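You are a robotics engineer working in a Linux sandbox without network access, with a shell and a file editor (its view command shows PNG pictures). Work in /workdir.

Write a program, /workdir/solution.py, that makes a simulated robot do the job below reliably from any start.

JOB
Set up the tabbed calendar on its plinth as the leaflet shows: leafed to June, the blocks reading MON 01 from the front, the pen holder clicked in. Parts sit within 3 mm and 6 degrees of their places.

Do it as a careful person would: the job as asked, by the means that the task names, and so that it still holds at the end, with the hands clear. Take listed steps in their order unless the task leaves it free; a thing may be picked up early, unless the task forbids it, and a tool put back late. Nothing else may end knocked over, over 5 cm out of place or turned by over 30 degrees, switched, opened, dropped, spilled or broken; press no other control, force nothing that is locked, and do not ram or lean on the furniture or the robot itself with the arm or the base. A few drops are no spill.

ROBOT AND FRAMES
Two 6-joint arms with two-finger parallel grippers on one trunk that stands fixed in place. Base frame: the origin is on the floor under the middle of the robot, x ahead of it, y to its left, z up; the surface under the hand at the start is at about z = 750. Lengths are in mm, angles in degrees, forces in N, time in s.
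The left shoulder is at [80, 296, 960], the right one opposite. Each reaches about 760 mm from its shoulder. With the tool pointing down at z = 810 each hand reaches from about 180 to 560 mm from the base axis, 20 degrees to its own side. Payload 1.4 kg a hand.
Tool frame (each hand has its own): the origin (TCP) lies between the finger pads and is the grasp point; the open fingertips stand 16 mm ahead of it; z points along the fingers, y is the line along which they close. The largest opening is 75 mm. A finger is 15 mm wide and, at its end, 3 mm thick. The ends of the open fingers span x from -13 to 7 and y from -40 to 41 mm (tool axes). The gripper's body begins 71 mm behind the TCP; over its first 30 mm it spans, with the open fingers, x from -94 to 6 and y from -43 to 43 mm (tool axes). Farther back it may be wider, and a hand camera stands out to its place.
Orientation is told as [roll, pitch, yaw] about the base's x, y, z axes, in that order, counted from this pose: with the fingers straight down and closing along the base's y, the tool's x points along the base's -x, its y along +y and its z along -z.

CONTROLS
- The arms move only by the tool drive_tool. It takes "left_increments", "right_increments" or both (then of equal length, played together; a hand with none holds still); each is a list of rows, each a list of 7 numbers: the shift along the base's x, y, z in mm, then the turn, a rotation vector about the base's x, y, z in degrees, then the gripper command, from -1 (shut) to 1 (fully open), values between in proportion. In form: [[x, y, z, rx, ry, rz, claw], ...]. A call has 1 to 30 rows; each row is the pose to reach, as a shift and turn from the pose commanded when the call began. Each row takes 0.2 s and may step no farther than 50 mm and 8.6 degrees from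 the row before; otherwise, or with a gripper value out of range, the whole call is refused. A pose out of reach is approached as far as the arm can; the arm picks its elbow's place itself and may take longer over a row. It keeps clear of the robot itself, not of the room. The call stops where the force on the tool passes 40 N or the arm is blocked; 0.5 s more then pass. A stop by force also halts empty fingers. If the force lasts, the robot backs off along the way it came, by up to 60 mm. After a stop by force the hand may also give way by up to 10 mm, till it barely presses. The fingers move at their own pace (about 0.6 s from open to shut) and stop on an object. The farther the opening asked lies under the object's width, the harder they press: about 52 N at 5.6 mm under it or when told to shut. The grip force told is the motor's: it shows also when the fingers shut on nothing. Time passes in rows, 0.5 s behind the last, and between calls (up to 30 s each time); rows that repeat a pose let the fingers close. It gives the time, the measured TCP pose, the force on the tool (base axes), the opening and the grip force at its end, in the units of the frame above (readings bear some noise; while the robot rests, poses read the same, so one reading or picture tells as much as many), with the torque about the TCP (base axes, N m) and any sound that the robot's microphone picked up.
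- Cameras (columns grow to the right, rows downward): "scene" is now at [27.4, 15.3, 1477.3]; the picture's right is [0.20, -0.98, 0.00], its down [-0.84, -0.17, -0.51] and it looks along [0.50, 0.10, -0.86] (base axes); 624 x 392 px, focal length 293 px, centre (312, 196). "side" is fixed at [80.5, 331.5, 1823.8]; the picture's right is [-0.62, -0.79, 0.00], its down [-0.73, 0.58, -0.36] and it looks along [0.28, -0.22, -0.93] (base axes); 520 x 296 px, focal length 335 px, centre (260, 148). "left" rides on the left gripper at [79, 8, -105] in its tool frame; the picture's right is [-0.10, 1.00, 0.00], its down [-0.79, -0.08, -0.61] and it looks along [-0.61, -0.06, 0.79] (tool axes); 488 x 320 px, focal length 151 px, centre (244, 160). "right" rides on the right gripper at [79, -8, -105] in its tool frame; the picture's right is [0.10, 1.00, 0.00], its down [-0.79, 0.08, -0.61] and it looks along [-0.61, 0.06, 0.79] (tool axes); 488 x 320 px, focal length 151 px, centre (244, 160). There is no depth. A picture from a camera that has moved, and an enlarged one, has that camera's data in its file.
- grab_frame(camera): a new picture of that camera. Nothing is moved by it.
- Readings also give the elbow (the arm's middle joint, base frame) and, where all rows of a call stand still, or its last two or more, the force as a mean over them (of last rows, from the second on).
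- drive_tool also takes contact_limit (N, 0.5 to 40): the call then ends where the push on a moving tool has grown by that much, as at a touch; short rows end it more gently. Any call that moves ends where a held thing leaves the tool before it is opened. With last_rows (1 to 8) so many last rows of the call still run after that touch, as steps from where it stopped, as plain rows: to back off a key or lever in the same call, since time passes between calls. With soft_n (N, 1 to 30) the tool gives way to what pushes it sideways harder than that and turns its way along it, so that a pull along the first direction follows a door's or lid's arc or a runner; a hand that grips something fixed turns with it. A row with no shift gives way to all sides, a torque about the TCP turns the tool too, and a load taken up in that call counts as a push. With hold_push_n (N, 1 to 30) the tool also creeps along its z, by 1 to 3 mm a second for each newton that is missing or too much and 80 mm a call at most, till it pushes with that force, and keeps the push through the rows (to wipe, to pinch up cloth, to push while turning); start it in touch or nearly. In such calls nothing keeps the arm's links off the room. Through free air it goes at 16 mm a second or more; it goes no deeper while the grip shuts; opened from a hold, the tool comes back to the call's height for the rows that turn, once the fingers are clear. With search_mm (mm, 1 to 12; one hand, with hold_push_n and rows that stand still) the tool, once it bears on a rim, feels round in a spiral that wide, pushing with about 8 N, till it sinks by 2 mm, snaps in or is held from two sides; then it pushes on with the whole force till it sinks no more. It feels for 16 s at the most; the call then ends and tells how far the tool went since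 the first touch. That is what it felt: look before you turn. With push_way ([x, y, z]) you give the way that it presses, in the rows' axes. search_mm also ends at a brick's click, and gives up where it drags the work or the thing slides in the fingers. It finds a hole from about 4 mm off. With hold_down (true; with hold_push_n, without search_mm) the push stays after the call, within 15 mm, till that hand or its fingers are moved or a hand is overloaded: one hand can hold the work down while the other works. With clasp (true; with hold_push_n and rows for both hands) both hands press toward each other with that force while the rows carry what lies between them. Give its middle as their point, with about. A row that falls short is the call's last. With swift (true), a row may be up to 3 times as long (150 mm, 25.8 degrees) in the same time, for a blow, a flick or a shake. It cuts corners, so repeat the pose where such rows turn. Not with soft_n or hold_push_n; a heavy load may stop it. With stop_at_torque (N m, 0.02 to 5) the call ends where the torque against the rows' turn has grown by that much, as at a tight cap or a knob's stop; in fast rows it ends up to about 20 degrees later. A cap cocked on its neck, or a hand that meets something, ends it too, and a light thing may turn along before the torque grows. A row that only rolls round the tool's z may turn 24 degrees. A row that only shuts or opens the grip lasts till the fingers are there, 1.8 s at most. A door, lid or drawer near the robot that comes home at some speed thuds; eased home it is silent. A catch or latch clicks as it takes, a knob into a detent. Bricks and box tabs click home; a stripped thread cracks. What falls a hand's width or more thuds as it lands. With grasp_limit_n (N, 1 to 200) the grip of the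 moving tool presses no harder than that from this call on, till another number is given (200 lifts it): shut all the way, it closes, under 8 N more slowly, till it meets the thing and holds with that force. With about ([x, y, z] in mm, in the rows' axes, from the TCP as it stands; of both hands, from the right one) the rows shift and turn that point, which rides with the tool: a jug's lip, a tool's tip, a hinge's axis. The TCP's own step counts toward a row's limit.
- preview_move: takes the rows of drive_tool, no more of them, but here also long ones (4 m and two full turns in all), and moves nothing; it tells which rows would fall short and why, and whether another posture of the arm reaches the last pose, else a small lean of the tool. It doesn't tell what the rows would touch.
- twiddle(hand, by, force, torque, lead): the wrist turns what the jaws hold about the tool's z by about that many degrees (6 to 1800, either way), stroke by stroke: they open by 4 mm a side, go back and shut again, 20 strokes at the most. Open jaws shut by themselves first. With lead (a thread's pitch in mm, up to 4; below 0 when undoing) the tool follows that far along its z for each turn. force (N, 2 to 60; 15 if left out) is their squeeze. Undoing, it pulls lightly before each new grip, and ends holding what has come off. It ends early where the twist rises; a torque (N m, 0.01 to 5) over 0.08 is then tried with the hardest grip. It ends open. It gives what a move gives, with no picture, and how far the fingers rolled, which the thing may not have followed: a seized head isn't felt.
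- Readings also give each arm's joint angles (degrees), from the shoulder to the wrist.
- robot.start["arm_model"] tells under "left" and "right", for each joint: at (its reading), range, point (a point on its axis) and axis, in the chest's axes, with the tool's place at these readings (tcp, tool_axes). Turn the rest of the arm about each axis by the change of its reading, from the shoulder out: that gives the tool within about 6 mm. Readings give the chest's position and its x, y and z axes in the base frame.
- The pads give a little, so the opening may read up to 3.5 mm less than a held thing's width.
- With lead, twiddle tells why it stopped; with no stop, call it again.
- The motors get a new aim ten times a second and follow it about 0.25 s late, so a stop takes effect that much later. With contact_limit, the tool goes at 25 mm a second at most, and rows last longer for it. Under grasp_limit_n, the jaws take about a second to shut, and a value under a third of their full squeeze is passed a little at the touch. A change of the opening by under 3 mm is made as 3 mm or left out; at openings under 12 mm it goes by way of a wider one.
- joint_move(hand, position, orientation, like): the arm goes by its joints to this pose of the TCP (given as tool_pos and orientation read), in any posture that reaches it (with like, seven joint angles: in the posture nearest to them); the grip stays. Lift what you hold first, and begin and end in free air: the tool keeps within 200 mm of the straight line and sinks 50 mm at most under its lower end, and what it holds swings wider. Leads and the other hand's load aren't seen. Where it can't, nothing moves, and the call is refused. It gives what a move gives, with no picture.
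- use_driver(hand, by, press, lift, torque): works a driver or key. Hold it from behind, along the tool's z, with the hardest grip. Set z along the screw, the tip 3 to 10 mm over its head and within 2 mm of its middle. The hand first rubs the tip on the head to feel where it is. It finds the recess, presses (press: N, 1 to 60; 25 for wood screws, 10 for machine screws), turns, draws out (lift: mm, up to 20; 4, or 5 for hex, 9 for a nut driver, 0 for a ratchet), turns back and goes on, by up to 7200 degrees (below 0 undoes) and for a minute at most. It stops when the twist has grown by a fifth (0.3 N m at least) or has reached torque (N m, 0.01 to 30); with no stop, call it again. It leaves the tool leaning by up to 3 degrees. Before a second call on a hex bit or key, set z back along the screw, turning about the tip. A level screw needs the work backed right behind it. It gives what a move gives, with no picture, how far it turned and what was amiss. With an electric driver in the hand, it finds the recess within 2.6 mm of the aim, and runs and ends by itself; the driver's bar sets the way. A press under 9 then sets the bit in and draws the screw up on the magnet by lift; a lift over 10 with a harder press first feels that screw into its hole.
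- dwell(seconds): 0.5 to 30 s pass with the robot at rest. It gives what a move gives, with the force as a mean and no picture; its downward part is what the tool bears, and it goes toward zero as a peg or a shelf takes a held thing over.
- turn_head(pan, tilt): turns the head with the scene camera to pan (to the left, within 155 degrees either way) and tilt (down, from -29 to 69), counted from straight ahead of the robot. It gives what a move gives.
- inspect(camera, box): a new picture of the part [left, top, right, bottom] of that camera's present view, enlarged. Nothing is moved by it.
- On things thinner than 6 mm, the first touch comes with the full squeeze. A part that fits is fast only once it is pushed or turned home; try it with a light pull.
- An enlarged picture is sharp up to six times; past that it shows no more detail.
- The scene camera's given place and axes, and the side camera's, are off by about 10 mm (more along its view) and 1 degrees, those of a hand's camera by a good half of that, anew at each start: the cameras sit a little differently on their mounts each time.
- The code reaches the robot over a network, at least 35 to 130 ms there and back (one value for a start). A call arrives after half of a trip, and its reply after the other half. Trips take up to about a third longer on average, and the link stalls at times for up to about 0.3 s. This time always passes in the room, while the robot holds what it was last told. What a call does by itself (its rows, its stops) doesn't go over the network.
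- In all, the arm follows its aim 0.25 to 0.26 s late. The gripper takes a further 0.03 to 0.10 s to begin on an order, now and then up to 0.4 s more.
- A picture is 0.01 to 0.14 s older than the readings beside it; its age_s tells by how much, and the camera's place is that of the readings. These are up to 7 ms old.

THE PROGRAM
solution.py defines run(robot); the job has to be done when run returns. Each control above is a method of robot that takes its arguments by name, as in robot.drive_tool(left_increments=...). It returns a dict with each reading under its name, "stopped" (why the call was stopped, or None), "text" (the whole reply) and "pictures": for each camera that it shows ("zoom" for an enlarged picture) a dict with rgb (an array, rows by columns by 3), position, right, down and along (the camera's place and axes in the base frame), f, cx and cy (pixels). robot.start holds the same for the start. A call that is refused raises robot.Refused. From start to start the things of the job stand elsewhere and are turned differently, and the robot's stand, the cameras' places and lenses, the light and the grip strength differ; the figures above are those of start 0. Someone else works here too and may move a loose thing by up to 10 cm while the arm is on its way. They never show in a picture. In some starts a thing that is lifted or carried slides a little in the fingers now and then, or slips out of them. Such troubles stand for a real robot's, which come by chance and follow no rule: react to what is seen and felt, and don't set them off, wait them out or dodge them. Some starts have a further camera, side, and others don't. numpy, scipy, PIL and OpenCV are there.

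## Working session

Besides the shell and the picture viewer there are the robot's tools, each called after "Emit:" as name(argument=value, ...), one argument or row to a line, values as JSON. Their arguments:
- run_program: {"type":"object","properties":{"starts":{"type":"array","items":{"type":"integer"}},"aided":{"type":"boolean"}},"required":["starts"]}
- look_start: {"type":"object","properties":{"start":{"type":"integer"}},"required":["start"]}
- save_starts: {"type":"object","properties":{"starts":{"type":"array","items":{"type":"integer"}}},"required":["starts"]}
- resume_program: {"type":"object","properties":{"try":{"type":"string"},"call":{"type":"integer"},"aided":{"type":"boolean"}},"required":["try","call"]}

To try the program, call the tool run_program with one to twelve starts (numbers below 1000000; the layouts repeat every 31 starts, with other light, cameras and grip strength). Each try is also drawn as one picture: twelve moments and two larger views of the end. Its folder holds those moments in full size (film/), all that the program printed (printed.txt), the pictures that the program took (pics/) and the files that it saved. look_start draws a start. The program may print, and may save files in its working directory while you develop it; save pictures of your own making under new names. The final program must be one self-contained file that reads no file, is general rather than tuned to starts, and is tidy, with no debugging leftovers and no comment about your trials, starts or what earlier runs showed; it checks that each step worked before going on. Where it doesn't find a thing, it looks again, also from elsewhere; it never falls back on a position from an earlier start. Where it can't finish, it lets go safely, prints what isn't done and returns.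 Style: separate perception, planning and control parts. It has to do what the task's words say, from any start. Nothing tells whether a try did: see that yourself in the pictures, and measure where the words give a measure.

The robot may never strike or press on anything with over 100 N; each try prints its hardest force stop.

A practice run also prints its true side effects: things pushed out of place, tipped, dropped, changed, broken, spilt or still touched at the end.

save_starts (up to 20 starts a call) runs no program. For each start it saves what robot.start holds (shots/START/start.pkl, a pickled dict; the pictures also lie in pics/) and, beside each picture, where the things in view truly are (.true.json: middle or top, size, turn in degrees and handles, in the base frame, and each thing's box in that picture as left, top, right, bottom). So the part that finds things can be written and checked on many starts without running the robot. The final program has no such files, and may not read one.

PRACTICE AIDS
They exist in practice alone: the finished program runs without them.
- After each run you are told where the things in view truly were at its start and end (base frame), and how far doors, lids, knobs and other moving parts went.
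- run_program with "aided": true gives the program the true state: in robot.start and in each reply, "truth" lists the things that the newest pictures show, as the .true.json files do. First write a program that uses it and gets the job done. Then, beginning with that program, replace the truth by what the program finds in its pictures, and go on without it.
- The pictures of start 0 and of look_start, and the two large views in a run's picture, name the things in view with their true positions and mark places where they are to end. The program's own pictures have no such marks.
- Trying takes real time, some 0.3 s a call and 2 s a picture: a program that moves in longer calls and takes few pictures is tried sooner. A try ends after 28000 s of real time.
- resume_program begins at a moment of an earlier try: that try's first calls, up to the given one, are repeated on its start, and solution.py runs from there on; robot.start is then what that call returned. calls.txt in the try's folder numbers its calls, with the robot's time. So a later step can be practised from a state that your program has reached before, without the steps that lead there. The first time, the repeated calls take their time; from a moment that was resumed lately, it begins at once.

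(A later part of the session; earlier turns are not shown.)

```bash
cd /workdir && cat src/arms.py
```

```text
from parts import *
# ======================================================================
# Control: kinematics, and a hand that makes up for friction and offsets
# ======================================================================
ROW_MM, ROW_DEGREES = 44.0, 7.6
FULL_OPENING = 75.0
FINE = (0.7, 0.7, 1.0, 1.0, 1.0, 0.7)


class Chain:
    """The kinematics of one arm."""

    MOVING = [0, 1, 3, 4, 5, 6]
    STRAIGHT_ELBOW = 26.0

    def __init__(self, model, chest):
        self.rest = np.array(model["at"])[self.MOVING]
        self.low, self.high = np.array(model["range"])[self.MOVING].T
        self.points = transform(chest, np.array(model["point"])[self.MOVING])
        self.axes = unit(np.array(model["axis"])[self.MOVING] @ chest[:3, :3].T)
        self.tool = chest @ pose(nearest_rotation(np.array(model["tool_axes"]).T), model["tcp"])
        self.skews = np.cross(np.eye(3), self.axes[:, None])
        self.squares = self.skews @ self.skews

    def links(self, joints):
        """The tool's pose, and a point on each joint's axis with that axis."""
        angles = np.radians(joints - self.rest)[:, None, None]
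        turns = np.eye(3) + np.sin(angles) * self.skews + (1 - np.cos(angles)) * self.squares
        rotation, shift, points, axes = np.eye(3), np.zeros(3), np.zeros((6, 3)), np.zeros((6, 3))
        for k in range(6):
            points[k], axes[k] = rotation @ self.points[k] + shift, rotation @ self.axes[k]
            rotation = rotation @ turns[k]
            shift = points[k] - rotation @ self.points[k]
        return pose(rotation, shift) @ self.tool, points, axes

    def forward(self, joints):
        return self.links(joints)[0]

    def jacobian(self, joints, point):
        """How a point that rides on the tool shifts and turns for a degree of each joint."""
        _, points, axes = self.links(joints)
        return np.r_[np.radians(np.cross(axes, point - points)).T, axes.T]

    def solve(self, goal, seed):
        """The joint angles nearest to this pose, and by how many mm they miss it."""
        joints = np.array(seed, float)
        for _ in range(30):
            tool, points, axes = self.links(joints)
            miss = difference(goal, tool) * [1, 1, 1, 3, 3, 3]
            if length(miss) < 0.02:
                break
            slope = np.r_[np.radians(np.cross(axes, tool[:3, 3] - points)).T, 3 * axes.T]
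            step = np.linalg.solve(slope.T @ slope + 0.02 * np.eye(6), slope.T @ miss)
            moved = np.clip(joints + step * min(1, 25 / np.abs(step).max()), self.low, self.high)
            if length(moved - joints) < 0.002:
                break
            joints = moved
        return joints, length(miss)

    def room(self, joints):
        """Degrees to the nearest end of a joint's range, or to an elbow too straight to be steered well."""
        return float(min(*(joints - self.low), *(self.high - joints), joints[2] - self.STRAIGHT_ELBOW))

    def within_range(self, joints, spare):
        low = np.where(np.arange(6) == 2, self.STRAIGHT_ELBOW, self.low)
        return np.clip(joints, low + spare, self.high - spare)

    def telling_part(self, joints, change):
        """A change of the joints without the part that hardly moves the tool."""
        slope = self.jacobian(joints, place_of(self.forward(joints))) * np.repeat([1, 4], 3)[:, None]
        return np.linalg.solve(slope.T @ slope + 2 * np.eye(6), slope.T @ slope @ change)


class Link:
    """The robot, its newest readings, and all that it has heard."""

    def __init__(self, robot):
        self.robot = robot
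        self.readings, self.sounds = dict(robot.start), ""

    def call(self, control, **arguments):
        reply = getattr(self.robot, control)(**arguments)
        self.readings.update(reply)
        self.sounds += str(reply.get("heard", ""))
        return reply

    def picture(self, camera, box=None):
        if box is None:
            return self.call("grab_frame", camera=camera)["pictures"][camera]
        return self.call("inspect", camera=camera, box=[int(edge) for edge in box])["pictures"]["zoom"]


class Hand:
    """One arm. Poses are true ones: the motors' readings corrected by the offsets learnt so far."""

    DEAD_BAND = np.array([0.33, 0.75, 0.6, 0.45, 0.45, 0.55])
    RIPPLE = np.array([0.07, 0.15, 0.15, 0.14, 0.14, 0.15])
    STIFFNESS = np.array([80.0, 80, 80, 10, 10, 10])
    POSE_NOISE = np.array([1.5, 1.5, 1.5, 0.3, 0.3, 0.3])
    OFFSET_DOUBT = np.array([1.2, 0.7, 0.8, 3.5, 2.5, 3.5, 18, 14, 8])

    def __init__(self, link, name):
        self.link, self.name = link, name
        readings = link.readings
        chest = pose(nearest_rotation(np.array(readings["chest axes"]).T), readings["chest position"])
        self.chain = Chain(readings["arm_model"][name], chest)
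        self.aim = self.motor_pose()
        self.claw = float(np.clip(2 * self.opening / FULL_OPENING - 1, -1, 1))
        self.leads = np.array([-self.DEAD_BAND, self.DEAD_BAND])
        self.forget_offsets()
        self.halted = None

    def forget_offsets(self):
        self.offsets, self.offset_spread = np.zeros(9), np.diag(self.OFFSET_DOUBT ** 2)

    def reading(self, key):
        return np.array(self.link.readings[f"{self.name}_{key}"], float)

    @property
    def opening(self):
        return float(self.reading("gripper_width"))

    def motor_pose(self):
        rotation = Rotation.from_euler("xyz", self.reading("orientation"), degrees=True).as_matrix()
        return pose(rotation @ TOOL_DOWN, self.reading("tool_pos"))

    @property
    def joints(self):
        return self.chain.solve(self.motor_pose(), self.reading("joint angles")[Chain.MOVING])[0]

    def pose_at(self, joints):
        return shifted(self.chain.forward(joints + self.offsets[:6]), self.offsets[6:])

    @property
    def pose(self):
        return self.pose_at(self.joints)

    def joints_for(self, goal, seed=None):
        """The motor angles for a true pose, or None if it is out of reach."""
        goal = shifted(goal, -self.offsets[6:])
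        for start in (seed, self.chain.rest):
            if start is not None:
                joints, miss = self.chain.solve(goal, start)
                if miss < 0.5:
                    return joints - self.offsets[:6]
        return None

    def room_at(self, goal):
        joints = self.joints_for(goal)
        return -90.0 if joints is None else self.chain.room(joints)

    def offset_slope(self, joints, point):
        return np.c_[self.chain.jacobian(joints, point - self.offsets[6:]), np.eye(6, 3)]

    def spread_at(self, joints, point):
        """The covariance of the pose of a point that rides on the tool."""
        slope = self.offset_slope(joints, point)
        return slope @ self.offset_spread @ slope.T + np.diag(np.square(self.POSE_NOISE))

    def doubt_at(self, point):
        """How far off a thing at this point may seem to the hand: three shifts and three turns."""
        return np.sqrt(np.diag(self.spread_at(self.joints, point))) + np.repeat([2.5, 0.7], 3)

    def learn_offsets(self, seen, known):
        """Corrects the offsets from the pose at which a part with a known pose was seen."""
        joints, tool = self.joints, self.pose
        slope = self.offset_slope(joints, place_of(tool))
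        gain = self.offset_spread @ slope.T @ np.linalg.inv(self.spread_at(joints, place_of(tool)))
        self.offsets += gain @ difference(known @ inverse(seen) @ tool, tool)
        self.offset_spread -= gain @ slope @ self.offset_spread

    def send(self, aims, **options):
        """Drives the motors through these poses. Tells whether the last one was commanded."""
        rows, self.halted = [], None
        for aim in aims:
            before = rows[-1] if rows else self.aim
            step = difference(aim, before)
            count = int(max(length(step[:3]) / 49, length(step[3:]) / 8.4)) + 1
            rows += [nudged(before, step * (k + 1) / count) for k in range(count)]
        for first in range(0, len(rows), 18):
            part = rows[first:first + 18]
            increments = [[*map(float, difference(row, self.aim)), self.claw] for row in part]
            reply = self.link.call("drive_tool", **{f"{self.name}_increments": increments}, **options)
            self.halted = reply["stopped"] or next((key for key in reply if "out of reach" in key), None)
            self.aim = self.motor_pose() if self.halted else part[-1]
            if self.halted:
                return False
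        return True

    def follow(self, path, learn=True, **options):
        """Takes the joints along a path, each commanded ahead by the lead that its friction needs."""
        at, aims = self.joints, []
        for joints in path:
            way = np.clip((joints - at) / 0.08, -1, 1)
            lead = self.leads.mean(0) + way * (self.leads[1] - self.leads[0]) / 2
            aims.append(self.chain.forward(np.clip(joints + lead, self.chain.low + 0.3, self.chain.high - 0.3)))
            at = joints
        done = self.send(aims, **options)
        if done and learn:
            miss = np.clip(self.chain.telling_part(at, at - self.joints) * np.abs(way), -4, 4)
            own = np.clip(miss, -0.3, 0.3)
            self.leads += miss - own + 0.2 * own
            self.leads[(way > 0).astype(int), np.arange(6)] += 0.35 * own
            half = np.clip((self.leads[1] - self.leads[0]) / 2, 0.5 * self.DEAD_BAND, 1.8 * self.DEAD_BAND)
            self.leads = self.leads.mean(0) + [-half, half]
        return done

    def path_through(self, poses, pace=1.0):
        """Joint angles along straight lines through these poses, or None if one is out of reach."""
        path, before = [self.joints], self.pose
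        for goal in poses:
            step = difference(goal, before)
            count = int(max(length(step[:3]) / ROW_MM, length(step[3:]) / ROW_DEGREES) / pace) + 1
            for k in range(count):
                path.append(self.joints_for(nudged(before, step * (k + 1) / count), path[-1]))
                if path[-1] is None:
                    return None
            before = goal
        return path[1:]

    def path_over(self, stops, pace=1.0):
        """Joint angles along straight lines in joint space, eased at the ends of each."""
        path = [self.joints]
        for end in stops:
            start = path[-1]
            knots = [self.chain.forward(joints) for joints in np.linspace(start, end, 9)]
            steps = np.array([difference(b, a) for a, b in zip(knots, knots[1:])])
            rows = 8 * max(np.linalg.norm(steps[:, :3], axis=1).max() / ROW_MM,
                           np.linalg.norm(steps[:, 3:], axis=1).max() / ROW_DEGREES) / pace
            speeds = np.r_[0.5, np.ones(int(rows)), 0.5]
            path += [start + (end - start) * share for share in np.cumsum(speeds) / speeds.sum()]
        return path[1:]

    def glide(self, *poses, pace=1.0, **options):
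        path = self.path_through(poses, pace)
        return path is not None and self.follow(path, **options)

    def swing(self, goal, pace=1.0, **options):
        end = self.joints_for(goal, self.joints)
        return end is not None and self.follow(self.path_over([end], pace), **options)

    def settle(self, goal, point=None, within=FINE, tries=7):
        """Brings a point of the tool frame to its place, moving only the joints that help.

        within gives the error to put up with: three shifts and three turns, in the base axes.
        """
        carried = offset(*(FINGERTIP if point is None else point))
        weights = 1 / np.array(within, float)
        for attempt in range(tries + 1):
            joints = self.joints
            at = self.pose_at(joints) @ carried
            miss = difference(goal @ carried, at) * weights
            if np.abs(miss).max() < 1 or attempt == tries:
                break
            if np.abs(miss).max() > 8:
                moved = self.glide(goal, pace=0.4)
            else:
                slope = self.chain.jacobian(joints, place_of(at) - self.offsets[6:]) * weights[:, None]
                moved = self.follow([joints + self.steadiest_step(slope, miss)])
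            if not moved:
                return False
        return bool(np.abs(miss).max() < 2)

    def steadiest_step(self, slope, miss):
        """The joint step that leaves the least error, given that each joint moved adds its ripple."""
        ripple = (slope ** 2).sum(0) * self.RIPPLE ** 2
        options = []
        for used in list(itertools.product((0.0, 1.0), repeat=6))[1:]:
            part = slope * used
            step = np.linalg.solve(part.T @ part + 0.01 * np.eye(6), part.T @ miss)
            options.append((length(miss - part @ step) ** 2 + ripple @ used, step))
        return min(options, key=lambda option: option[0])[1]

    def lean(self, shift, rows=1):
        """Commands the hand that much farther, so that it presses on what it touches."""
        return self.send([shifted(self.aim, np.multiply(shift, (k + 1) / rows)) for k in range(rows)])

    def press(self, goal, force, rows=1):
        """Takes each joint past a pose by as much as it gives under this force (N) on the TCP."""
        joints = self.joints_for(goal, self.joints)
        if joints is None:
            return False
        slope = self.chain.jacobian(joints, place_of(self.chain.forward(joints)))[:3]
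        give = np.degrees(np.degrees(slope.T @ force) / 1000 / self.STIFFNESS)
        return self.follow(np.linspace(self.joints, joints + give, rows + 1)[1:], learn=False)

    def relax(self):
        """Commands the hand to where it is, so that it does not spring away when it lets go."""
        self.leads = np.array([-self.DEAD_BAND, self.DEAD_BAND])
        return self.send([self.motor_pose()])

    def open_to(self, opening, **options):
        self.claw = float(np.clip(2 * opening / FULL_OPENING - 1, -1, 1))
        return self.send([self.aim], **options)
```

```bash
cd /workdir && cat src/survey.py src/eyes.py src/cell.py
```

```text
from cell import *
# ======================================================================
# Perception: finding the things on the desk
# ======================================================================
HEAD_TURNS = ((4, 56), (22, 52), (-14, 52))
DESK_REGION = box_corners([-490, -215, 0], [520, 235, 0])
STANDING_HEIGHTS = {"plinth": PLINTH_TOP, "calendar": 795.0, "rack": PAD_TOP, **dict.fromkeys(BLOCK_SIZES, PAD_TOP + 15)}


def desk_white(view):
    """The colour of the bare desk, which is the lightest large thing in view."""
    points = Patch.GRID[::2, ::2] + PAD_TOP * Z
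    colours = view.colours(points)[view.shows(view.project(points))]
    low, high = np.percentile(colours.sum(1), (80, 96))
    return np.median(colours[(colours.sum(1) >= low) & (colours.sum(1) <= high)], 0)


def pad_white(view, pad):
    """The same colour, reckoned from that of the pad; None if too little of the pad shows."""
    points = transform(pad, [[x, y, 0] for x in range(-410, 420, 20) for y in range(-140, 150, 20)])
    logs = np.log(view.colours(points)[view.shows(view.project(points))] + 1)
    if len(logs) < 20:
        return None
    commonest = logs[(cdist(logs, logs) < 0.15).sum(1).argmax()]
    red, blue, brightness = PATCHES["pad"].tone
    return np.exp(commonest - [red, 0, blue] + (red + blue) / 3 - brightness)


class Survey:
    """Keeps the layout up to date from what the cameras show."""

    def __init__(self, head, layout):
        self.head, self.layout = head, layout
        self.front, self.tabs, self.month = None, None, 0

    # ---- the desk as a whole ----

    def level_head(self, seen, height):
        """Corrects the head's pose from a thing that lies level at this height. Gives that thing's pose."""
        eye = place_of(self.head.pose)
        tilt = turned_about(np.eye(4), turn(np.degrees(np.cross(seen[:3, 2], Z))), eye)
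        sight = place_of(tilt @ seen) - eye
        correction = shifted(tilt, sight * ((height - eye[2]) / sight[2] - 1))
        self.head.pose = correction @ self.head.pose
        return correction @ seen

    def find_pad(self):
        """Turns the head to the desk pad and levels the head's pose on it. Tells whether it was found."""
        for pan, tilt in HEAD_TURNS:
            view = self.head.turn(pan, tilt)
            for spot in PATCHES["pad"].spots(view, PAD_TOP, desk_white(view), 2):
                spot = spot if spot[0, 1] > 0 else spot @ pose(rz(180))
                for guess in sweep_poses(view, PAD_EDGES, spot, 50, range(-12, 13, 3))[:3]:
                    fit = locate(view, PAD_EDGES, guess, (15, 15, 15, 1.2, 1.2, 1.5), 0.55)
                    pad = self.head.sight(PAD_EDGES, fit.frame, (5, 5, 5, 1, 1, 1), 0.45) if fit.support > 0.5 else None
                    if pad is not None:
                        self.layout.note_pad(self.level_head(pad, PAD_TOP))
                        return True
        return False

    def blockers(self, name, camera, point=None):
        """The corners of the things that may hide one at this point, or anywhere on the desk, from a camera."""
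        bases = {self.layout.bases.get(name), "riser" if name == "calendar" else None}
        others = {"calendar", "riser", "rack", *SEATS} - {name} - bases
        eye = place_of(camera.pose)
        return [corners for corners in self.layout.corners(*others) if point is None or name in ("plinth", "rack")
                or length(corners.mean(0) - eye) < length(point - eye)]

    def view_of(self, camera, name, model, guess, doubt):
        return camera.look_for(model, guess, doubt, self.blockers(name, camera, place_of(guess)))

    def spots(self, camera, name):
        """Poses near which a thing may be, going by its colour."""
        pad, patch = self.layout["pad"], PATCHES[name]
        view = camera.look(transform(pad, DESK_REGION), 0)
        for corners in self.blockers(name, camera) + self.layout.corners("leaflet"):
            view.hide(corners, 0)
        white = pad_white(view, pad)

        def on_desk(points):
            local = transform(inverse(pad), points)[..., :2]
            return ((local > DESK_REGION[0, :2] + 25) & (local < DESK_REGION[-1, :2] - 25)).all(-1)

        for spot in () if white is None else patch.spots(view, STANDING_HEIGHTS[name], white, 4, on_desk):
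            if name in BLOCK_SIZES:
                spot = spot @ offset(*-patch.middle)
                raised = pose(spot, view.on_level(view.project(place_of(spot)), PLINTH_TOP + 13))
                spot = raised if self.layout.base_under(raised) == "plinth" else spot
            yield spot

    # ---- one thing near a guess ----

    def sight_large(self, camera, name, guess, rough):
        """The pose of the plinth, the lying calendar or the rack, or None. A rough guess is a spot of its colour."""
        doubt = camera.doubt_at(place_of(guess)) + [5, 5, 0, 0, 0, 3]
        guesses = [guess @ pose(rz(way)) @ offset(*-PATCHES[name].middle) for way in (0, 180)] if rough else [guess]
        for guess in sorted(guesses, key=lambda each: -each[:3, 0] @ self.layout["pad"][:3, 0]):
            view = self.view_of(camera, name, EDGES[name], guess, doubt + 6 * rough)
            guess = sweep_poses(view, EDGES[name], guess, 25, range(-12, 13, 3))[0] if rough else guess
            fit = locate(view, EDGES[name], guess, doubt, 0.55)
            if fit.support > 0.5 and fit.count > 16:
                return fit.frame if name == "calendar" else levelled(fit.frame, STANDING_HEIGHTS[name])
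        return None

    def sight_block(self, camera, name, guess, rough=False):
        """A block's pose, or None."""
        doubt = camera.doubt_at(place_of(guess)) + [2, 2, 0.3, 3, 3, 4]
        floor = PLINTH_TOP + 1.5 if self.layout.base_under(guess) == "plinth" else 0
        view = self.view_of(camera, name, EDGES[name], guess, doubt + 8 * rough)
        yaws = range(0, 180 if name == "weekday" else 90, 10)
        for guess in sweep_poses(view, EDGES[name], guess, 16, yaws)[:2] if rough else [guess]:
            fit, reading = locate_block(view, name, guess, doubt, floor)
            if fit.count > 12 and fit.support > (0.55 if reading > 0.2 else 0.7 + 0.1 * rough):
                return fit.frame
        return None

    def sight_base(self, camera, base):
        """The pose of the rack or the plinth as this camera sees it, or None."""
        guess = self.layout[base]
        return camera.sight(EDGES[base], guess, camera.doubt_at(place_of(guess)), 0.5, self.blockers(base, camera))

    def sight_rod(self, camera, name, base, frame):
        """The pose of the holder or the pen in the rack or on the plinth, which has this pose; or None."""
        guess = frame @ (RACK_PLACES if base == "rack" else SEATS)[name]
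        model = EDGES[name].above(guess, guess[2, 3] + SUNK_LENGTHS[name, base])
        return camera.sight(model, guess, ROD_PLAY[name, base], 0.5)

    # ---- one thing, wherever it is ----

    def find(self, name, camera):
        """Looks for a thing where it was, then all over the desk. Tells whether it was found."""
        if name in RACK_PLACES:
            return self.find_rod(name, camera)
        sight = self.sight_block if name in BLOCK_SIZES else self.sight_large
        known = [(self.layout[name], False)] if name in self.layout.poses else []
        for guess, rough in itertools.chain(known, zip(self.spots(camera, name), itertools.repeat(True))):
            frame = sight(camera, name, guess, rough)
            if frame is not None:
                self.layout.note(name, frame)
                return True
        return False

    def find_rod(self, name, camera):
        for base in sorted(("rack", "plinth"), key=lambda each: each != self.layout.bases.get(name, "rack")):
            if camera is self.head:
                seen = self.layout[base] if self.find(base, camera) else None
            else:
                seen = self.sight_base(camera, base) if base in self.layout.poses else None
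            frame = None if seen is None else self.sight_rod(camera, name, base, seen)
            if frame is not None:
                self.layout.note(name, self.layout[base] @ inverse(seen) @ frame)
                return True
        return False

    def sight_part(self, camera, name):
        """A small part's pose as a hand sees it from near by, or None."""
        if name in BLOCK_SIZES:
            return self.sight_block(camera, name, self.layout[name])
        seen = self.sight_base(camera, self.layout.bases[name])
        return None if seen is None else self.sight_rod(camera, name, self.layout.bases[name], seen)

    def sight_plinth_past(self, camera, name, held, guess, doubt):
        """The plinth's pose as a hand sees it past the part that it holds in this pose, or None."""
        hidden = [transform(held, box_corners(*SHAPES[name][-1])), *self.blockers("plinth", camera)]
        return camera.sight(FINE_PLINTH_EDGES, guess, doubt, 0.5, hidden)

    # ---- the calendar ----

    def learn_print(self):
        """Takes down the print on the lying calendar, by which it is then known from any side."""
        view = self.head.look(transform(self.layout["calendar"], box_corners(*CALENDAR_BOX)), 12)
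        frame = locate(view, EDGES["calendar"], self.layout["calendar"], (4, 4, 2, 1, 1, 2), 0.55).frame
        self.front = printed_calendar(view, frame, 0)
        self.tabs, self.month = self.front.prints[:12], 0

    def watch_calendar(self, camera, calendar):
        """The pose of the carried calendar in the plinth's frame as a hand sees the two, or None."""
        plinth = self.layout["plinth"]
        view = camera.look(np.r_[transform(plinth, PLINTH_CORNERS), transform(calendar, TENT_CORNERS)], 14)
        front = locate(view, self.front, calendar, (8, 8, 8, 2, 2, 2), 0.6)
        view.hide(transform(front.frame, TENT_CORNERS))
        base = locate(view, EDGES["plinth"], plinth, camera.doubt_at(place_of(plinth)))
        return inverse(base.frame) @ front.frame if front.support > 0.5 and base.support > 0.55 else None

    def inspect_calendar(self):
        """Measures the standing calendar and its plinth, and reads the month off the first tab in front.

        Tells whether both were seen.
        """
        plinth, calendar = self.layout["plinth"], self.layout["calendar"]
        view = self.head.look(np.r_[transform(plinth, PLINTH_CORNERS), transform(calendar, TENT_CORNERS)], 10)
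        model = calendar_edges(JUNE)
        model.prints = self.tabs[JUNE:]
        front = locate(view, model, calendar, (6, 6, 2, 2, 2, 3)).frame
        in_front = [month for month in range(12) if tab_shows(view, self.tabs, front, month)]
        if len(in_front) <= 3:
            return False
        if in_front[0] != self.month:
            self.month, self.front = in_front[0], printed_calendar(view, front, in_front[0])
        for corners in [transform(front, TENT_CORNERS), *self.layout.corners(*SEATS)]:
            view.hide(corners)
        base = locate(view, EDGES["plinth"], plinth, (5, 5, 0.3, 0.1, 0.1, 2))
        if base.support > 0.5:
            self.layout.note("plinth", levelled(base.frame, PLINTH_TOP))
            self.layout.note("calendar", front)
        return base.support > 0.5
from arms import *
# ======================================================================
# Perception: the cameras
# ======================================================================


def given_camera(picture):
    axes = np.column_stack([picture["right"], picture["down"], picture["along"]])
    return pose(nearest_rotation(axes), picture["position"])


class Camera:
    """A camera whose pose is kept more exactly than its pictures tell."""

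    def __init__(self, link, name):
        self.link, self.name = link, name
        self.lens = link.robot.start["pictures"][name]
        self.pose = given_camera(self.lens)

    def turn(self, pan, tilt):
        """Turns the head. Gives the new view."""
        self.link.call("turn_head", pan=pan, tilt=tilt)
        self.lens = self.link.picture(self.name)
        self.pose = given_camera(self.lens)
        return View(self.lens, self.pose)

    def scale_at(self, point):
        return View(self.lens, self.pose).scale_at(point)

    def doubt_at(self, point):
        """How far off a thing at this point may seem: three shifts and three turns."""
        return np.array([1, 1, 0.3, 0.1, 0.1, 0.4])

    def look(self, points=None, margin=6):
        """A new view; with points, one enlarged on them."""
        camera, box = self.pose, None
        if points is not None:
            whole = View(self.lens, camera)
            pixels = whole.project(points)
            low, high = (np.clip(corner, 0, whole.size) for corner in (pixels.min(0) - margin, pixels.max(0) + margin))
            half = np.maximum(high - low, whole.size / 6) / 2
            middle = np.clip((low + high) / 2, half, whole.size - half)
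            box = np.r_[middle - half, middle + half] if (2 * half < 0.9 * whole.size).all() else None
        return View(self.link.picture(self.name, box), camera)

    def look_for(self, model, guess, doubt, hidden=()):
        """A view of where a part may be. hidden lists the bodies that block the view, by their corners."""
        corners = transform(guess, model.ends[:, 0])
        view = self.look(corners, 4 + 2 * max(doubt[:3]) * self.scale_at(corners.mean(0)))
        for points in hidden:
            view.hide(points)
        return view

    def sight(self, model, guess, doubt, least, hidden=()):
        """The pose of a part near the guessed one, or None if less than the least share of it shows."""
        fit = locate(self.look_for(model, guess, doubt, hidden), model, guess, doubt, least + 0.1)
        return fit.frame if fit.support >= least and fit.count >= 16 else None


class HandCamera(Camera):
    """The camera on a hand. Its place on the hand is measured on the outline of the fingers."""

    def __init__(self, hand):
        self.link, self.name, self.hand = hand.link, hand.name, hand
        self.lens = self.link.robot.start["pictures"][self.name]
        self.mount = inverse(hand.motor_pose()) @ given_camera(self.lens)

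    @property
    def pose(self):
        return self.hand.pose @ self.mount

    def doubt_at(self, point):
        return self.hand.doubt_at(point)

    def aimed(self, rotation, target, distance, above=24.0):
        """The pose of a hand turned like this that shows a target so many degrees above its fingers."""
        sight = rotation @ self.mount[:3, :3] @ rx(above) @ Z
        return pose(rotation, target - distance * sight - rotation @ place_of(self.mount))

    def measure_mount(self):
        """Tells whether the fingers stood out well enough."""
        eye = offset(*place_of(self.mount))
        model = Edges().add(finger_edges(self.hand.opening), inverse(eye))
        view = Camera.look(self, transform(self.hand.pose @ eye, model.ends[:, 0]), margin=18)
        view.camera = self.mount
        fit = locate(view, model, eye, (5, 4, 5, 0.4, 0.4, 0.4), enough=0.85)
        if fit.support > 0.75:
            self.mount = eye @ inverse(fit.frame) @ self.mount
        return fit.support > 0.75

    def measure_grip(self, model, grip):
        """The hand's pose in the frame of the part that it holds, or None if that does not show there."""
        doubt = (3, 0.6, 3, 0.6, 4, 0.6)
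        view = self.look_for(model, self.hand.pose @ inverse(grip), doubt)
        view.camera = self.mount
        fit = locate(view, model, inverse(grip), doubt)
        return inverse(fit.frame) if fit.support > 0.45 else None

    def look(self, points=None, margin=6):
        view = super().look(points, margin)
        tool = self.hand.pose
        for side in (1, -1):
            view.hide(transform(tool, finger_points(FINGER_HULL, side, self.hand.opening)), 2)
        view.hide(transform(tool, box_corners([-60, -50, -90], [14, 50, -56])), 2)
        return view
from plans import *
# ======================================================================
# Control: the robot at its desk
# ======================================================================


class Trouble(Exception):
    """A step did not work."""


def need(condition, what):
    if not condition:
        raise Trouble(what)


class Arm(Pilot):
    """A hand with its camera and its planner."""

    def __init__(self, link, name, room):
        hand = Hand(link, name)
        super().__init__(hand, HandCamera(hand), room)
        self.name, self.side = name, 1 if name == "left" else -1
        self.rest = pose(TOOL_DOWN, [250, self.side * 490, 1010])
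        self.calibrated, self.width = False, 0.0

    def park(self):
        """Takes the hand out of the head's view; what it carries keeps its attitude."""
        if len(self.load):
            places = itertools.product((400, 340, 460), self.side * np.array([420, 340, 260]), (1020, 980))
            return self.go(self.best(pose(self.hand.pose, place) for place in places), pace=0.6)
        return self.parked or self.go(self.rest)

    @property
    def parked(self):
        return length(difference(self.rest, self.hand.pose)) < 25

    def sight(self, model, guess, least, slack=0.0, hidden=()):
        """As Camera.sight, for a part that may have moved by slack (mm)."""
        doubt = self.hand.doubt_at(place_of(guess)) + slack * np.array([1, 1, 0.3, 0.1, 0.1, 0.4])
        return self.camera.sight(model, guess, doubt, least, hidden)

    def close_in(self, grip, before, within=1.0):
        """Comes to rest exactly on the pose before a grip, then goes straight on to the grip."""
        hand = self.hand
        need(hand.glide(before, pace=0.6), f"the {self.name} hand was held up")
        hand.settle(before, within=np.multiply(within, FINE), tries=4)
        need(hand.glide(grip, pace=0.3), f"the {self.name} hand was held up")
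        hand.settle(grip, within=np.multiply(1.5 * within, FINE), tries=2)

    def holds(self, width, leeway=2.5):
        return abs(self.hand.opening - width) < leeway

    def carry(self, balls):
        self.load, self.width = balls, self.hand.opening

    @property
    def carries(self):
        """Whether what the hand took is still between its fingers."""
        return len(self.load) > 0 and self.holds(self.width)

    def back_off(self):
        """Frees a hand that carries nothing from whatever it touches."""
        hand = self.hand
        if not self.carries and not self.parked:
            self.let_go(hand.opening + 14 if hand.claw == -1 and hand.opening > 1.5 else hand.opening)
        self.load = self.load if self.carries else self.load[:0]

    def put_down(self, spots):
        """Lets go of the load just over the spot where it can be brought lowest."""
        for height, spot in itertools.product(range(10, 260, 10), spots):
            goal = pose(self.hand.pose, spot + height * Z)
            if self.merit([goal], spare=1, gap=1) > 0 and self.go(goal, pace=0.5):
                return self.let_go(self.hand.opening + 25)

    def let_go(self, opening, back=50.0):
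        self.hand.relax()
        self.hand.open_to(opening)
        self.load = self.load[:0]
        self.hand.glide(self.hand.pose @ offset(z=-back), pace=0.5)

    def telling_pose(self, target):
        """Of some free poses that show the target, the one that tells most about the joints' offsets."""
        options = []
        for _ in range(60):
            yaw, pitch, roll = self.chance.uniform([-15, 10, -85], [85, 55, 85]) * [-self.side, -1, 1]
            goal = self.camera.aimed(rz(yaw) @ ry(pitch) @ rz(roll) @ TOOL_DOWN, target, self.chance.uniform(260, 320))
            if self.merit([goal], spare=14, gap=55) >= 1:
                spread = self.hand.spread_at(self.hand.joints_for(goal), place_of(goal))
                travel = np.abs(self.hand.joints_for(goal) - self.hand.joints).max()
                options.append((np.linalg.slogdet(spread)[1] - travel / 250, goal))
        return max(options, key=lambda option: option[0])[1] if options else None

    def calibrate(self, plinth, hidden=()):
        """Learns the camera's mount and the joints' offsets by looking at the plinth from several sides."""
        self.hand.forget_offsets()
        measured, looks = self.camera.measure_mount(), 0
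        for _ in range(10):
            goal = self.telling_pose(place_of(plinth))
            if goal is not None and self.go(goal):
                measured = measured or self.camera.measure_mount()
                seen = self.sight(EDGES["plinth"], plinth, 0.65, hidden=hidden)
                if measured and seen is not None:
                    self.hand.learn_offsets(seen, plinth)
                    looks += 1
            if looks == 5:
                break
        need(looks >= 3, f"the {self.name} hand could not see the plinth")
```

```bash
cd /workdir && cat src/plans.py src/geometry.py
```

```text
from room import *
# ======================================================================
# Planning: where things stand, and how the hands take and move them
# ======================================================================


class Layout(Room):
    """The poses of the things on the desk, kept together with the room that they take up."""

    def __init__(self):
        super().__init__()
        self.poses, self.bases = {}, {}

    def __getitem__(self, name):
        return self.poses[name]

    def note(self, name, frame):
        """Notes a thing's pose; what stands on it moves along."""
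        riders = {each: frame @ inverse(self[name]) @ self[each] for each, base in self.bases.items() if base == name}
        self.poses[name] = frame
        self.put(name, frame, *SHAPES[name])
        if name in SEATS:
            self.bases[name] = self.base_under(frame)
        elif name == "calendar" and tilt_of(frame) > 45:
            self.bases[name] = "plinth"
            self.add(name, frame @ BACK_BOARD, BACK_BOARD_BOX)
        elif name == "calendar":
            self.bases[name] = "pad"
            self.put("riser", frame, *SHAPES["riser"])
        for each, moved in riders.items():
            self.note(each, moved)

    def note_taken(self, name):
        self.remove(name)
        self.bases.pop(name, None)

    def base_under(self, frame):
        for base in {"plinth", "rack"} & self.poses.keys():
            if (np.abs(place_of(inverse(self[base]) @ frame)) < np.subtract(SHAPES[base][0][1], 5))[:2].all():
                return base
        return "pad"

    def on_plinth(self, name):
        """A thing's pose in the plinth's frame."""
        return inverse(self["plinth"]) @ self[name]

    def corners(self, *names):
        """The corners of each box of these things."""
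        return [transform(frame, box_corners(-half, half)) for name in names for frame, half in self.groups.get(name, ())]

    def seat(self, name):
        return self["plinth"] @ SEATS[name]

    def note_pad(self, frame):
        """Also closes the desk round the pad: the leaflet behind it, and the odds and ends beside it."""
        self.poses["pad"] = frame
        self.put("desk", frame, ([-1500, -900, -700], [1500, 900, 0]))
        self.put("surroundings", frame, ([-1500, 205, 0], [1500, 900, 40]), ([500, -170, 0], [1500, 900, 45]),
                 ([-900, -70, 0], [-650, 900, 325]))
        self.put("leaflet", frame @ offset(0, 175, -5) @ pose(rx(-25)), ([-220, 0, 0], [270, 200, 340]))


def balls_of(name, grip, spacing=20):
    """A thing as balls in the tool frame, when the tool has this pose in the thing's frame."""
    return moved_balls(inverse(grip), np.concatenate([surface_balls(*box, spacing) for box in SHAPES[name]]))


def tent_balls(grip):
    """The same for the calendar with its back board swung out."""
    return np.r_[balls_of("calendar", grip), moved_balls(inverse(grip) @ BACK_BOARD, surface_balls(*BACK_BOARD_BOX, 20))]


def tip_at(rotation, place):
    return pose(rotation, place - rotation @ FINGERTIP)


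FOOT_OPENING = 58.0
FOOT_POSTURES = [(slant, dip) for dip in (30, 35, 39, 43) for slant in (32, 24)]


def foot_grip(slant, dip=0.0):
    """The left hand on the calendar's lower edge, coming so many degrees from its left and from above."""
    return tip_at(rz(25 - slant) @ rx(-dip) @ rz(-25) @ axes_from(Y, -Z), np.array([-80, FOOT + 19, -4.4]))


def foot_approach(slant, dip):
    """From the front, till the lower finger is under the edge that overhangs the riser; then up."""
    under = shifted(foot_grip(slant, dip), [0, 6 - 0.4 * dip, -23.5]) @ offset(y=-FOOT_OPENING / 2)
    return [shifted(under, way * rz(-slant) @ Y + up * Z) for way, up in ((-45, 60), (-28, 0), (0, 0), (15, 60), (15, 145))]


def ring_grip(x=10.0, y=-2.0, z=-1.0, slant=50.0, lean=35.0):
    """The right hand on the calendar's rings, coming from the right; x, y and z place its fingertips."""
    return tip_at(rx(lean) @ rz(-slant) @ axes_from(-Y, Z), np.array([x, y, z]))


RING_LOOKS = (ring_grip(20, -50, -3, 15, 85) @ offset(z=-150), ring_grip(125, -60, 85))
RING_APPROACH = (ring_grip(50, 35, 60), ring_grip(30, 40, 20), ring_grip(10, 25))


def handover_poses():
    """Poses of the calendar in which the left hand may offer it."""
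    for roll, height, y, x, yaw in itertools.product((20, 35), (960, 1000), (50, 0, 100), (460, 420, 380), (-130, -140, -120)):
        yield pose(rz(yaw) @ ry(roll), [x, y, height]) @ offset(y=85)


def leaf_pose(month, posture, angle, beside=0.0):
    """The shut fingers behind a month's tab, in the standing calendar's frame, with its leaf at this angle."""
    side = 1 - 2 * (month % 2)
    yaw, pitch = (np.interp(angle, (5, 80), ends) for ends in zip(posture, (30, 15)))
    rotation = STANDING[:3, :3].T @ axes_from(rz(-side * yaw) @ ry(-side * pitch) @ X * -side, side * Z)
    touch = [np.interp(angle, (0, 50, 90, 166), values)
             for values in ((4.5, 4.5, -22, -23), (0, 5 * side, 5 * side, 0), (-4, -4, -2, -2))]
    tab = rx(-angle) @ [side * (TAB_END - 1 + beside), tab_corners(month)[:, 1].mean(), 2]
    return pose(rotation, tab - rotation @ touch)


def leaf_stroke(month, posture):
    """The hand's poses for turning one leaf: ready, beside the tab, behind it, over the top and away."""
    behind = np.degrees(10 / tab_corners(month)[:, 1].mean())
    steps = [(22, 45), (behind, 28), *((angle, 0) for angle in np.r_[behind, 4:198:8]), (180, 45)]
    return [leaf_pose(month, posture, *step) for step in steps]


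LEAF_POSTURES = [(yaw, pitch) for pitch in (22, 29, 36) for yaw in (35, 45, 25, 15)]


def nudge_touches(way):
    """Poses of the shut fingers, in the standing calendar's frame, that touch it for a push along way."""
    spot = transform(STANDING, [-way[0] * HALF_WIDTH, -122, -1] if way[0] else [0, -150, FRONT_FACE])
    for pitch, yaw, side in itertools.product((25, 35, 45, 55), (0, 15, -15, 30, -30), [-way[0]] if way[0] else (1, -1)):
        sine, cosine = np.sin(np.radians(pitch)), np.cos(np.radians(pitch))
        rotation = axes_from(cosine * rz(yaw) @ way - sine * Z, side * Z)
        yield inverse(STANDING) @ tip_at(rotation, spot - 3 * sine * way)


def nudge_stroke(touch, way, shift):
    """The hand's poses, in the plinth's axes turned along with the calendar: ready, before the touch, and pushing."""
    along = STANDING[:3, :3].T @ np.array([way, Z]).T
    return [shifted(touch, along @ step) for step in ((-55, 40), (-8, 0), (shift, 0))]


def rib_grip(way, lean):
    """A fingertip in each of the plinth's grooves."""
    depth = RECESS_DEPTH - 8 * np.sin(np.radians(abs(lean)))
    return tip_at(ry(lean) @ rz(way) @ TOOL_DOWN, GROOVES.mean(0) * Y - depth * Z)


RIB_GRIPS = [rib_grip(way, lean) for lean in (0, 9, -9, 16, -16) for way in (0, 180)]


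def plinth_ways(layout):
    """Ways to turn the plinth toward the robot, as lists of its poses; the fuller turns come first.

    It is turned where it stands if there is room, else drawn from under the calendar and turned in the air.
    """
    start, pad = layout["plinth"], layout["pad"]
    body = balls_of("plinth", np.eye(4))
    askew = abs(wrap(yaw_of(start) - yaw_of(pad)))

    def free(frames):
        return all(min(layout.gaps(moved_balls(frame, body), ("plinth", "desk")).values()) > 6 for frame in frames)

    def raised(frame):
        """Up, and toward the robot where nothing stands in the way."""
        rises = ([shifted(frame, share * (62 * Z - back * pad[:3, 1])) for share in (0.1, 0.4, 0.7, 1)] for back in (35, 15, 0))
        return next(filter(free, rises), [None])[-1]

    slides = (shifted(start, right * pad[:3, 0]) for right in range(0, 70, 10))
    slid = next((frame for frame in slides if raised(frame) is not None), None)
    rise = None if slid is None else [shifted(start, 6 * Z), shifted(slid, 6 * Z), raised(slid)]
    for short, y, x, sign in itertools.product((0, 5, 20, 45, 80), (25, 5, -15, -40), (37, 15, 60), (1, -1)):
        end = pad @ pose(rz(sign * short), [x, y, PLINTH_TOP - PAD_TOP])
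        if short < askew - 4 and free([end]):
            low = [shifted(nudged(start, share * difference(end, start)), 6 * Z) for share in np.linspace(0, 1, 7)]
            if free(low[1:]):
                yield [*low, end]
            angle, above = wrap(yaw_of(end) - yaw_of(start)), raised(end)
            for whole in (angle, angle - 360 * np.sign(angle)) if rise and above is not None else ():
                turning = [pose(rz(yaw_of(start) + part), transform(pad, [35, min(y - 25, -15), 80])) for part in np.linspace(0, whole, 9)]
                yield [*rise, *turning, above, shifted(end, 6 * Z), end]


def plan_plinth_turn(layout, arms):
    """The arm, its grip and the plinth's poses on the way, or None."""
    def suits(arm, grip, frames):
        return arm.merit([frame @ grip for frame in frames], FULL_OPENING, ("plinth",), spare=3, gap=5) >= 1

    start = layout["plinth"]
    holds = [(arm, grip) for grip in RIB_GRIPS for arm in arms if suits(arm, grip, [start, shifted(start, 25 * Z)])]
    return next(((arm, grip, way) for way in plinth_ways(layout) for arm, grip in holds if suits(arm, grip, way[::-1])), None)


# Leafing draws the calendar to the left and to the front, so it is set down a little to the right and behind.
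SETTING = offset(1.8, 0.8) @ STANDING
CALENDAR_FEET = np.array([[x, FOOT, -3] for x in (-70, 70)] + [transform(BACK_BOARD, [0, FOOT - HINGE[1], -3])])
CALENDAR_WAIST = np.array([[x, FOOT / 2, 0] for x in (-50, 50)])


def setting_error(calendar, points):
    """How far (mm) these points of the calendar are from where it is to be set, given its pose in the plinth's frame."""
    return float(np.linalg.norm(transform(calendar, points) - transform(SETTING, points), axis=1).max())


def calendar_miss(calendar):
    """The shift that takes the calendar's middle to its place, given its pose in the plinth's frame."""
    return (transform(STANDING, CALENDAR_WAIST) - transform(calendar, CALENDAR_WAIST)).mean(0) * [1, 1, 0]


def in_grooves(calendar):
    return bool((np.abs(transform(calendar, CALENDAR_FEET) - transform(STANDING, CALENDAR_FEET)) < [7, 6, 2.6]).all())


LOW_THINGS = ("desk", "plinth", "rack", *BLOCK_SIZES)
BLOCK_GRIPS = [tip_at(axes_from(z, y), 1.5 * z) for axis in np.eye(3) for y in (axis, -axis)
               for z in turn(np.outer(range(0, 360, 15), y)) @ np.roll(axis, 1)]
BLOCK_TWISTS = [pose(rx(lean) @ rz(yaw), abs(lean) / 2.5 * Z) for lean in (0, 15, -15) for yaw in (0, 14, -14, 28, -28)]
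LEAVING_SPARE, DIP = 6.0, 4.3


def hover_for(name):
    return 70.0 if name == "pen" else 45.0


def opening_for(name, grip, spare=0.0):
    width = np.abs(grip[:3, 1]) @ BLOCK_SIZES[name] if name in BLOCK_SIZES else 2 * SHAPES[name][-1][1][0]
    return min(float(width) + spare, FULL_OPENING)


def grip_merit(pilot, name, frame, grip, spare):
    """As Pilot.merit, for taking or leaving a small part in this pose; an upright hand counts for more."""
    goal = frame @ grip
    tilt = angle_between(goal[:3, 2], -Z)
    if tilt > 52 or abs(goal[2, 1]) > 0.45:
        return -9.0
    opening = opening_for(name, grip, spare)
    merit = pilot.merit([goal, shifted(goal, hover_for(name) * Z)], opening, (name, *LOW_THINGS), spare=22, gap=18)
    if merit > 0:
        merit = min(merit, pilot.clearance(pilot.hand.joints_for(goal), opening, (name,)) / 4)
    return merit * (1 - tilt / 200)


class Move:
    """How a small part is taken and where it goes.

    grip is the hand's pose in the part's frame, once the part is turned by twist where it stands:
    a round part is only thought so, a block is turned by the closing fingers. The part ends at the
    pose end in the frame of base, which is the plinth or the pad. For a block that goes into its
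    pocket, dip lists the poses by which it is felt into it.
    """

    def __init__(self, name, arm, grip, twist, base, end, dip=None):
        self.name, self.arm, self.grip, self.twist = name, arm, grip, twist
        self.base, self.end, self.dip = base, end, dip


def twisted(frame, twist):
    return shifted(twist @ pose(frame), place_of(frame))


def taking_spare(name, twist=np.eye(4)):
    return 16 + 0.4 * length(rotvec_of(twist)) if name in BLOCK_SIZES else 24


def resting_poses(layout, name):
    """Poses in which a block may be put down on the pad for a new grip, the upright ones first."""
    spots = transform(layout["pad"], [[x, y, 15] for x in range(-350, 400, 40) for y in range(-110, 60, 40)])
    free = [spot for spot in spots if min(layout.gaps(np.array([[*spot, 62]]), (name, "desk")).values()) > 0]
    free.sort(key=lambda spot: length(spot - place_of(layout[name])) + 0.5 * abs(spot[0] - 400))
    for lying in [np.eye(3), rx(90), rx(-90)] + ([] if name == "weekday" else [ry(90), ry(-90)]):
        for spot, yaw in itertools.product(free[:7:3], range(0, 360, 30)):
            yield pose(rz(yaw) @ lying, spot)


def dip_poses(name, way):
    """A block's poses, in the plinth's frame, for feeling it into the corner of its pocket that lies this way.

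    It is tilted so that its own corner is lowest: over the pocket, dipped in, drawn against two walls, and laid flat.
    """
    corner = BLOCK_SIZES[name] / 2 * [*way, -1]
    slopes = np.degrees(DIP / BLOCK_SIZES[name][:2]) * way
    tilted, home = rx(-slopes[1]) @ ry(slopes[0]), transform(SEATS[name], corner)
    return [pose(rotation, home + [*np.multiply(way, ahead), up] - rotation @ corner)
            for rotation, ahead, up in ((tilted, -5, 11), (tilted, -5, 0.5), (tilted, 3.5, 0), (np.eye(3), 2.5, 0))]


def lowest_height(name, frame):
    return float(transform(frame, box_corners(*SHAPES[name][0]))[:, 2].min())


def plan_dip(layout, arm, name, grip):
    """The poses by which a block can be felt into its pocket in this grip, or None."""
    dips = (dip_poses(name, way) for way in ((-1, -1), (1, -1), (-1, 1), (1, 1)))
    return next((dip for dip in dips if all(grip_merit(arm, name, layout["plinth"] @ frame, grip, 0) > 0.1 for frame in dip[1:3])), None)


def plan_block_move(layout, arms, name):
    """A block's next move: into its pocket, or onto the pad where no one grip does for both ends."""
    def usable(frame, holds, spare, least):
        merits = {(arm, k): grip_merit(arm, name, frame, BLOCK_GRIPS[k], spare) for arm, k in holds}
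        return {hold: merit for hold, merit in merits.items() if merit > least}

    def shared(first, second):
        return max((hold for hold in first if hold in second), key=lambda hold: min(first[hold], second[hold]), default=None)

    every = list(itertools.product(arms, range(len(BLOCK_GRIPS))))
    seating = usable(layout.seat(name), every, LEAVING_SPARE, 0)
    dips = {(arm, k): plan_dip(layout, arm, name, BLOCK_GRIPS[k]) for arm, k in seating}
    for least, twist in itertools.product((0.35, 0.0), BLOCK_TWISTS):
        end = {hold: merit for hold, merit in seating.items() if merit > least and dips[hold]}
        start = end and usable(twisted(layout[name], twist), every, taking_spare(name, twist), least)
        if hold := shared(start, end):
            return Move(name, hold[0], BLOCK_GRIPS[hold[1]], twist, "plinth", SEATS[name], dips[hold])
        for stop in resting_poses(layout, name) if start else ():
            hold = shared(start, usable(stop, start, taking_spare(name), least))
            if hold and (tilt_of(layout[name]) - tilt_of(stop) > 45 or usable(stop, end, taking_spare(name), least)):
                return Move(name, hold[0], BLOCK_GRIPS[hold[1]], twist, "pad", inverse(layout["pad"]) @ stop)
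    return None


def plan_rod_move(layout, arms, name):
    """The move of the holder or the pen into its seat."""
    def best_twist(arm, frame, grip):
        twists = [pose(turn(angle * frame[:3, 2])) for angle in range(0, 360, 15)]
        merits = [grip_merit(arm, name, twisted(frame, twist), grip, taking_spare(name)) for twist in twists]
        return max(merits), twists[np.argmax(merits)]

    options = []
    for tilt, arm in itertools.product((-15, 0, -22, -30, -37, -45, 15, 30, 45), arms):
        rotation = ry(tilt) @ TOOL_DOWN
        grip = pose(rotation, {"holder": 38, "pen": 92}[name] * Z - rotation @ [-4, 0, 4])
        (first, twist), (second, last) = (best_twist(arm, frame, grip) for frame in (layout[name], layout.seat(name)))
        options.append((min(first, second), Move(name, arm, grip, twist, "plinth", twisted(SEATS[name], last))))
    merit, move = max(options, key=lambda each: min(each[0], 0.55))
    return move if merit > 0 else None


def sits_in_seat(name, frame):
    """Whether a part, given in the plinth's frame, is where it belongs. The pen leans as it will."""
    shift, angle = {"holder": (5, 3.5), "pen": (6, 9)}.get(name, (3.2, 6.5))
    turned = length(rotvec_of(frame)) if name in BLOCK_SIZES else tilt_of(frame)
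    return length(place_of(frame) - place_of(SEATS[name])) < shift and turned < angle
# ======================================================================
# Geometry: poses are 4 x 4 matrices, lengths are mm, angles are degrees
# ======================================================================
import itertools
from functools import partial

import cv2
import numpy as np
from scipy.spatial.distance import cdist
from scipy.spatial.transform import Rotation

X, Y, Z = np.eye(3)
TOOL_DOWN = np.diag([-1.0, 1.0, -1.0])


def unit(v):
    v = np.asarray(v, float)
    return v / np.maximum(np.linalg.norm(v, axis=-1, keepdims=True), 1e-12)


def length(v):
    return float(np.linalg.norm(v))


def wrap(angle, period=360.0):
    return (angle + period / 2) % period - period / 2


def turn(rotvec):
    return Rotation.from_rotvec(np.radians(rotvec)).as_matrix()


def rx(angle):
    return turn(angle * X)


def ry(angle):
    return turn(angle * Y)


def rz(angle):
    return turn(angle * Z)


def rotvec_of(rotation):
    return np.degrees(Rotation.from_matrix(rotation[:3, :3]).as_rotvec())


def angle_between(a, b):
    return float(np.degrees(np.arccos(np.clip(unit(a) @ unit(b), -1, 1))))


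def nearest_rotation(matrix):
    u, _, v = np.linalg.svd(matrix)
    return u @ v


def axes_from(z, y):
    """The rotation with this z axis whose y axis lies nearest to y."""
    z = unit(z)
    y = unit(y - z * (z @ y))
    return np.column_stack([np.cross(y, z), y, z])


def pose(rotation=None, position=(0, 0, 0)):
    result = np.eye(4)
    if rotation is not None:
        result[:3, :3] = rotation[:3, :3]
    result[:3, 3] = position
    return result


def offset(x=0.0, y=0.0, z=0.0):
    return pose(None, (x, y, z))


def inverse(frame):
    return pose(frame[:3, :3].T, -frame[:3, :3].T @ frame[:3, 3])


def place_of(frame):
    return frame[:3, 3].copy()


def yaw_of(frame):
    return float(np.degrees(np.arctan2(frame[1, 0], frame[0, 0])))


def tilt_of(frame):
    return angle_between(frame[:3, 2], Z)


def transform(frame, points):
    return np.asarray(points, float) @ frame[:3, :3].T + frame[:3, 3]


def shifted(frame, shift):
    return pose(frame, frame[:3, 3] + shift)


def levelled(frame, height):
    return pose(rz(yaw_of(frame)), [*frame[:2, 3], height])


def turned_about(frame, rotation, centre):
    return pose(rotation @ frame[:3, :3], centre + rotation @ (frame[:3, 3] - centre))


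def nudged(frame, step):
    """The frame after a shift and a turn about its own origin, both in the outer axes."""
    return pose(turn(step[3:6]) @ frame[:3, :3], frame[:3, 3] + step[:3])


def difference(goal, start):
    """The step for which nudged(start, step) is goal."""
    return np.r_[goal[:3, 3] - start[:3, 3], rotvec_of(goal[:3, :3] @ start[:3, :3].T)]


def box_corners(low, high):
    return np.array(list(itertools.product(*zip(low, high))), float)
```

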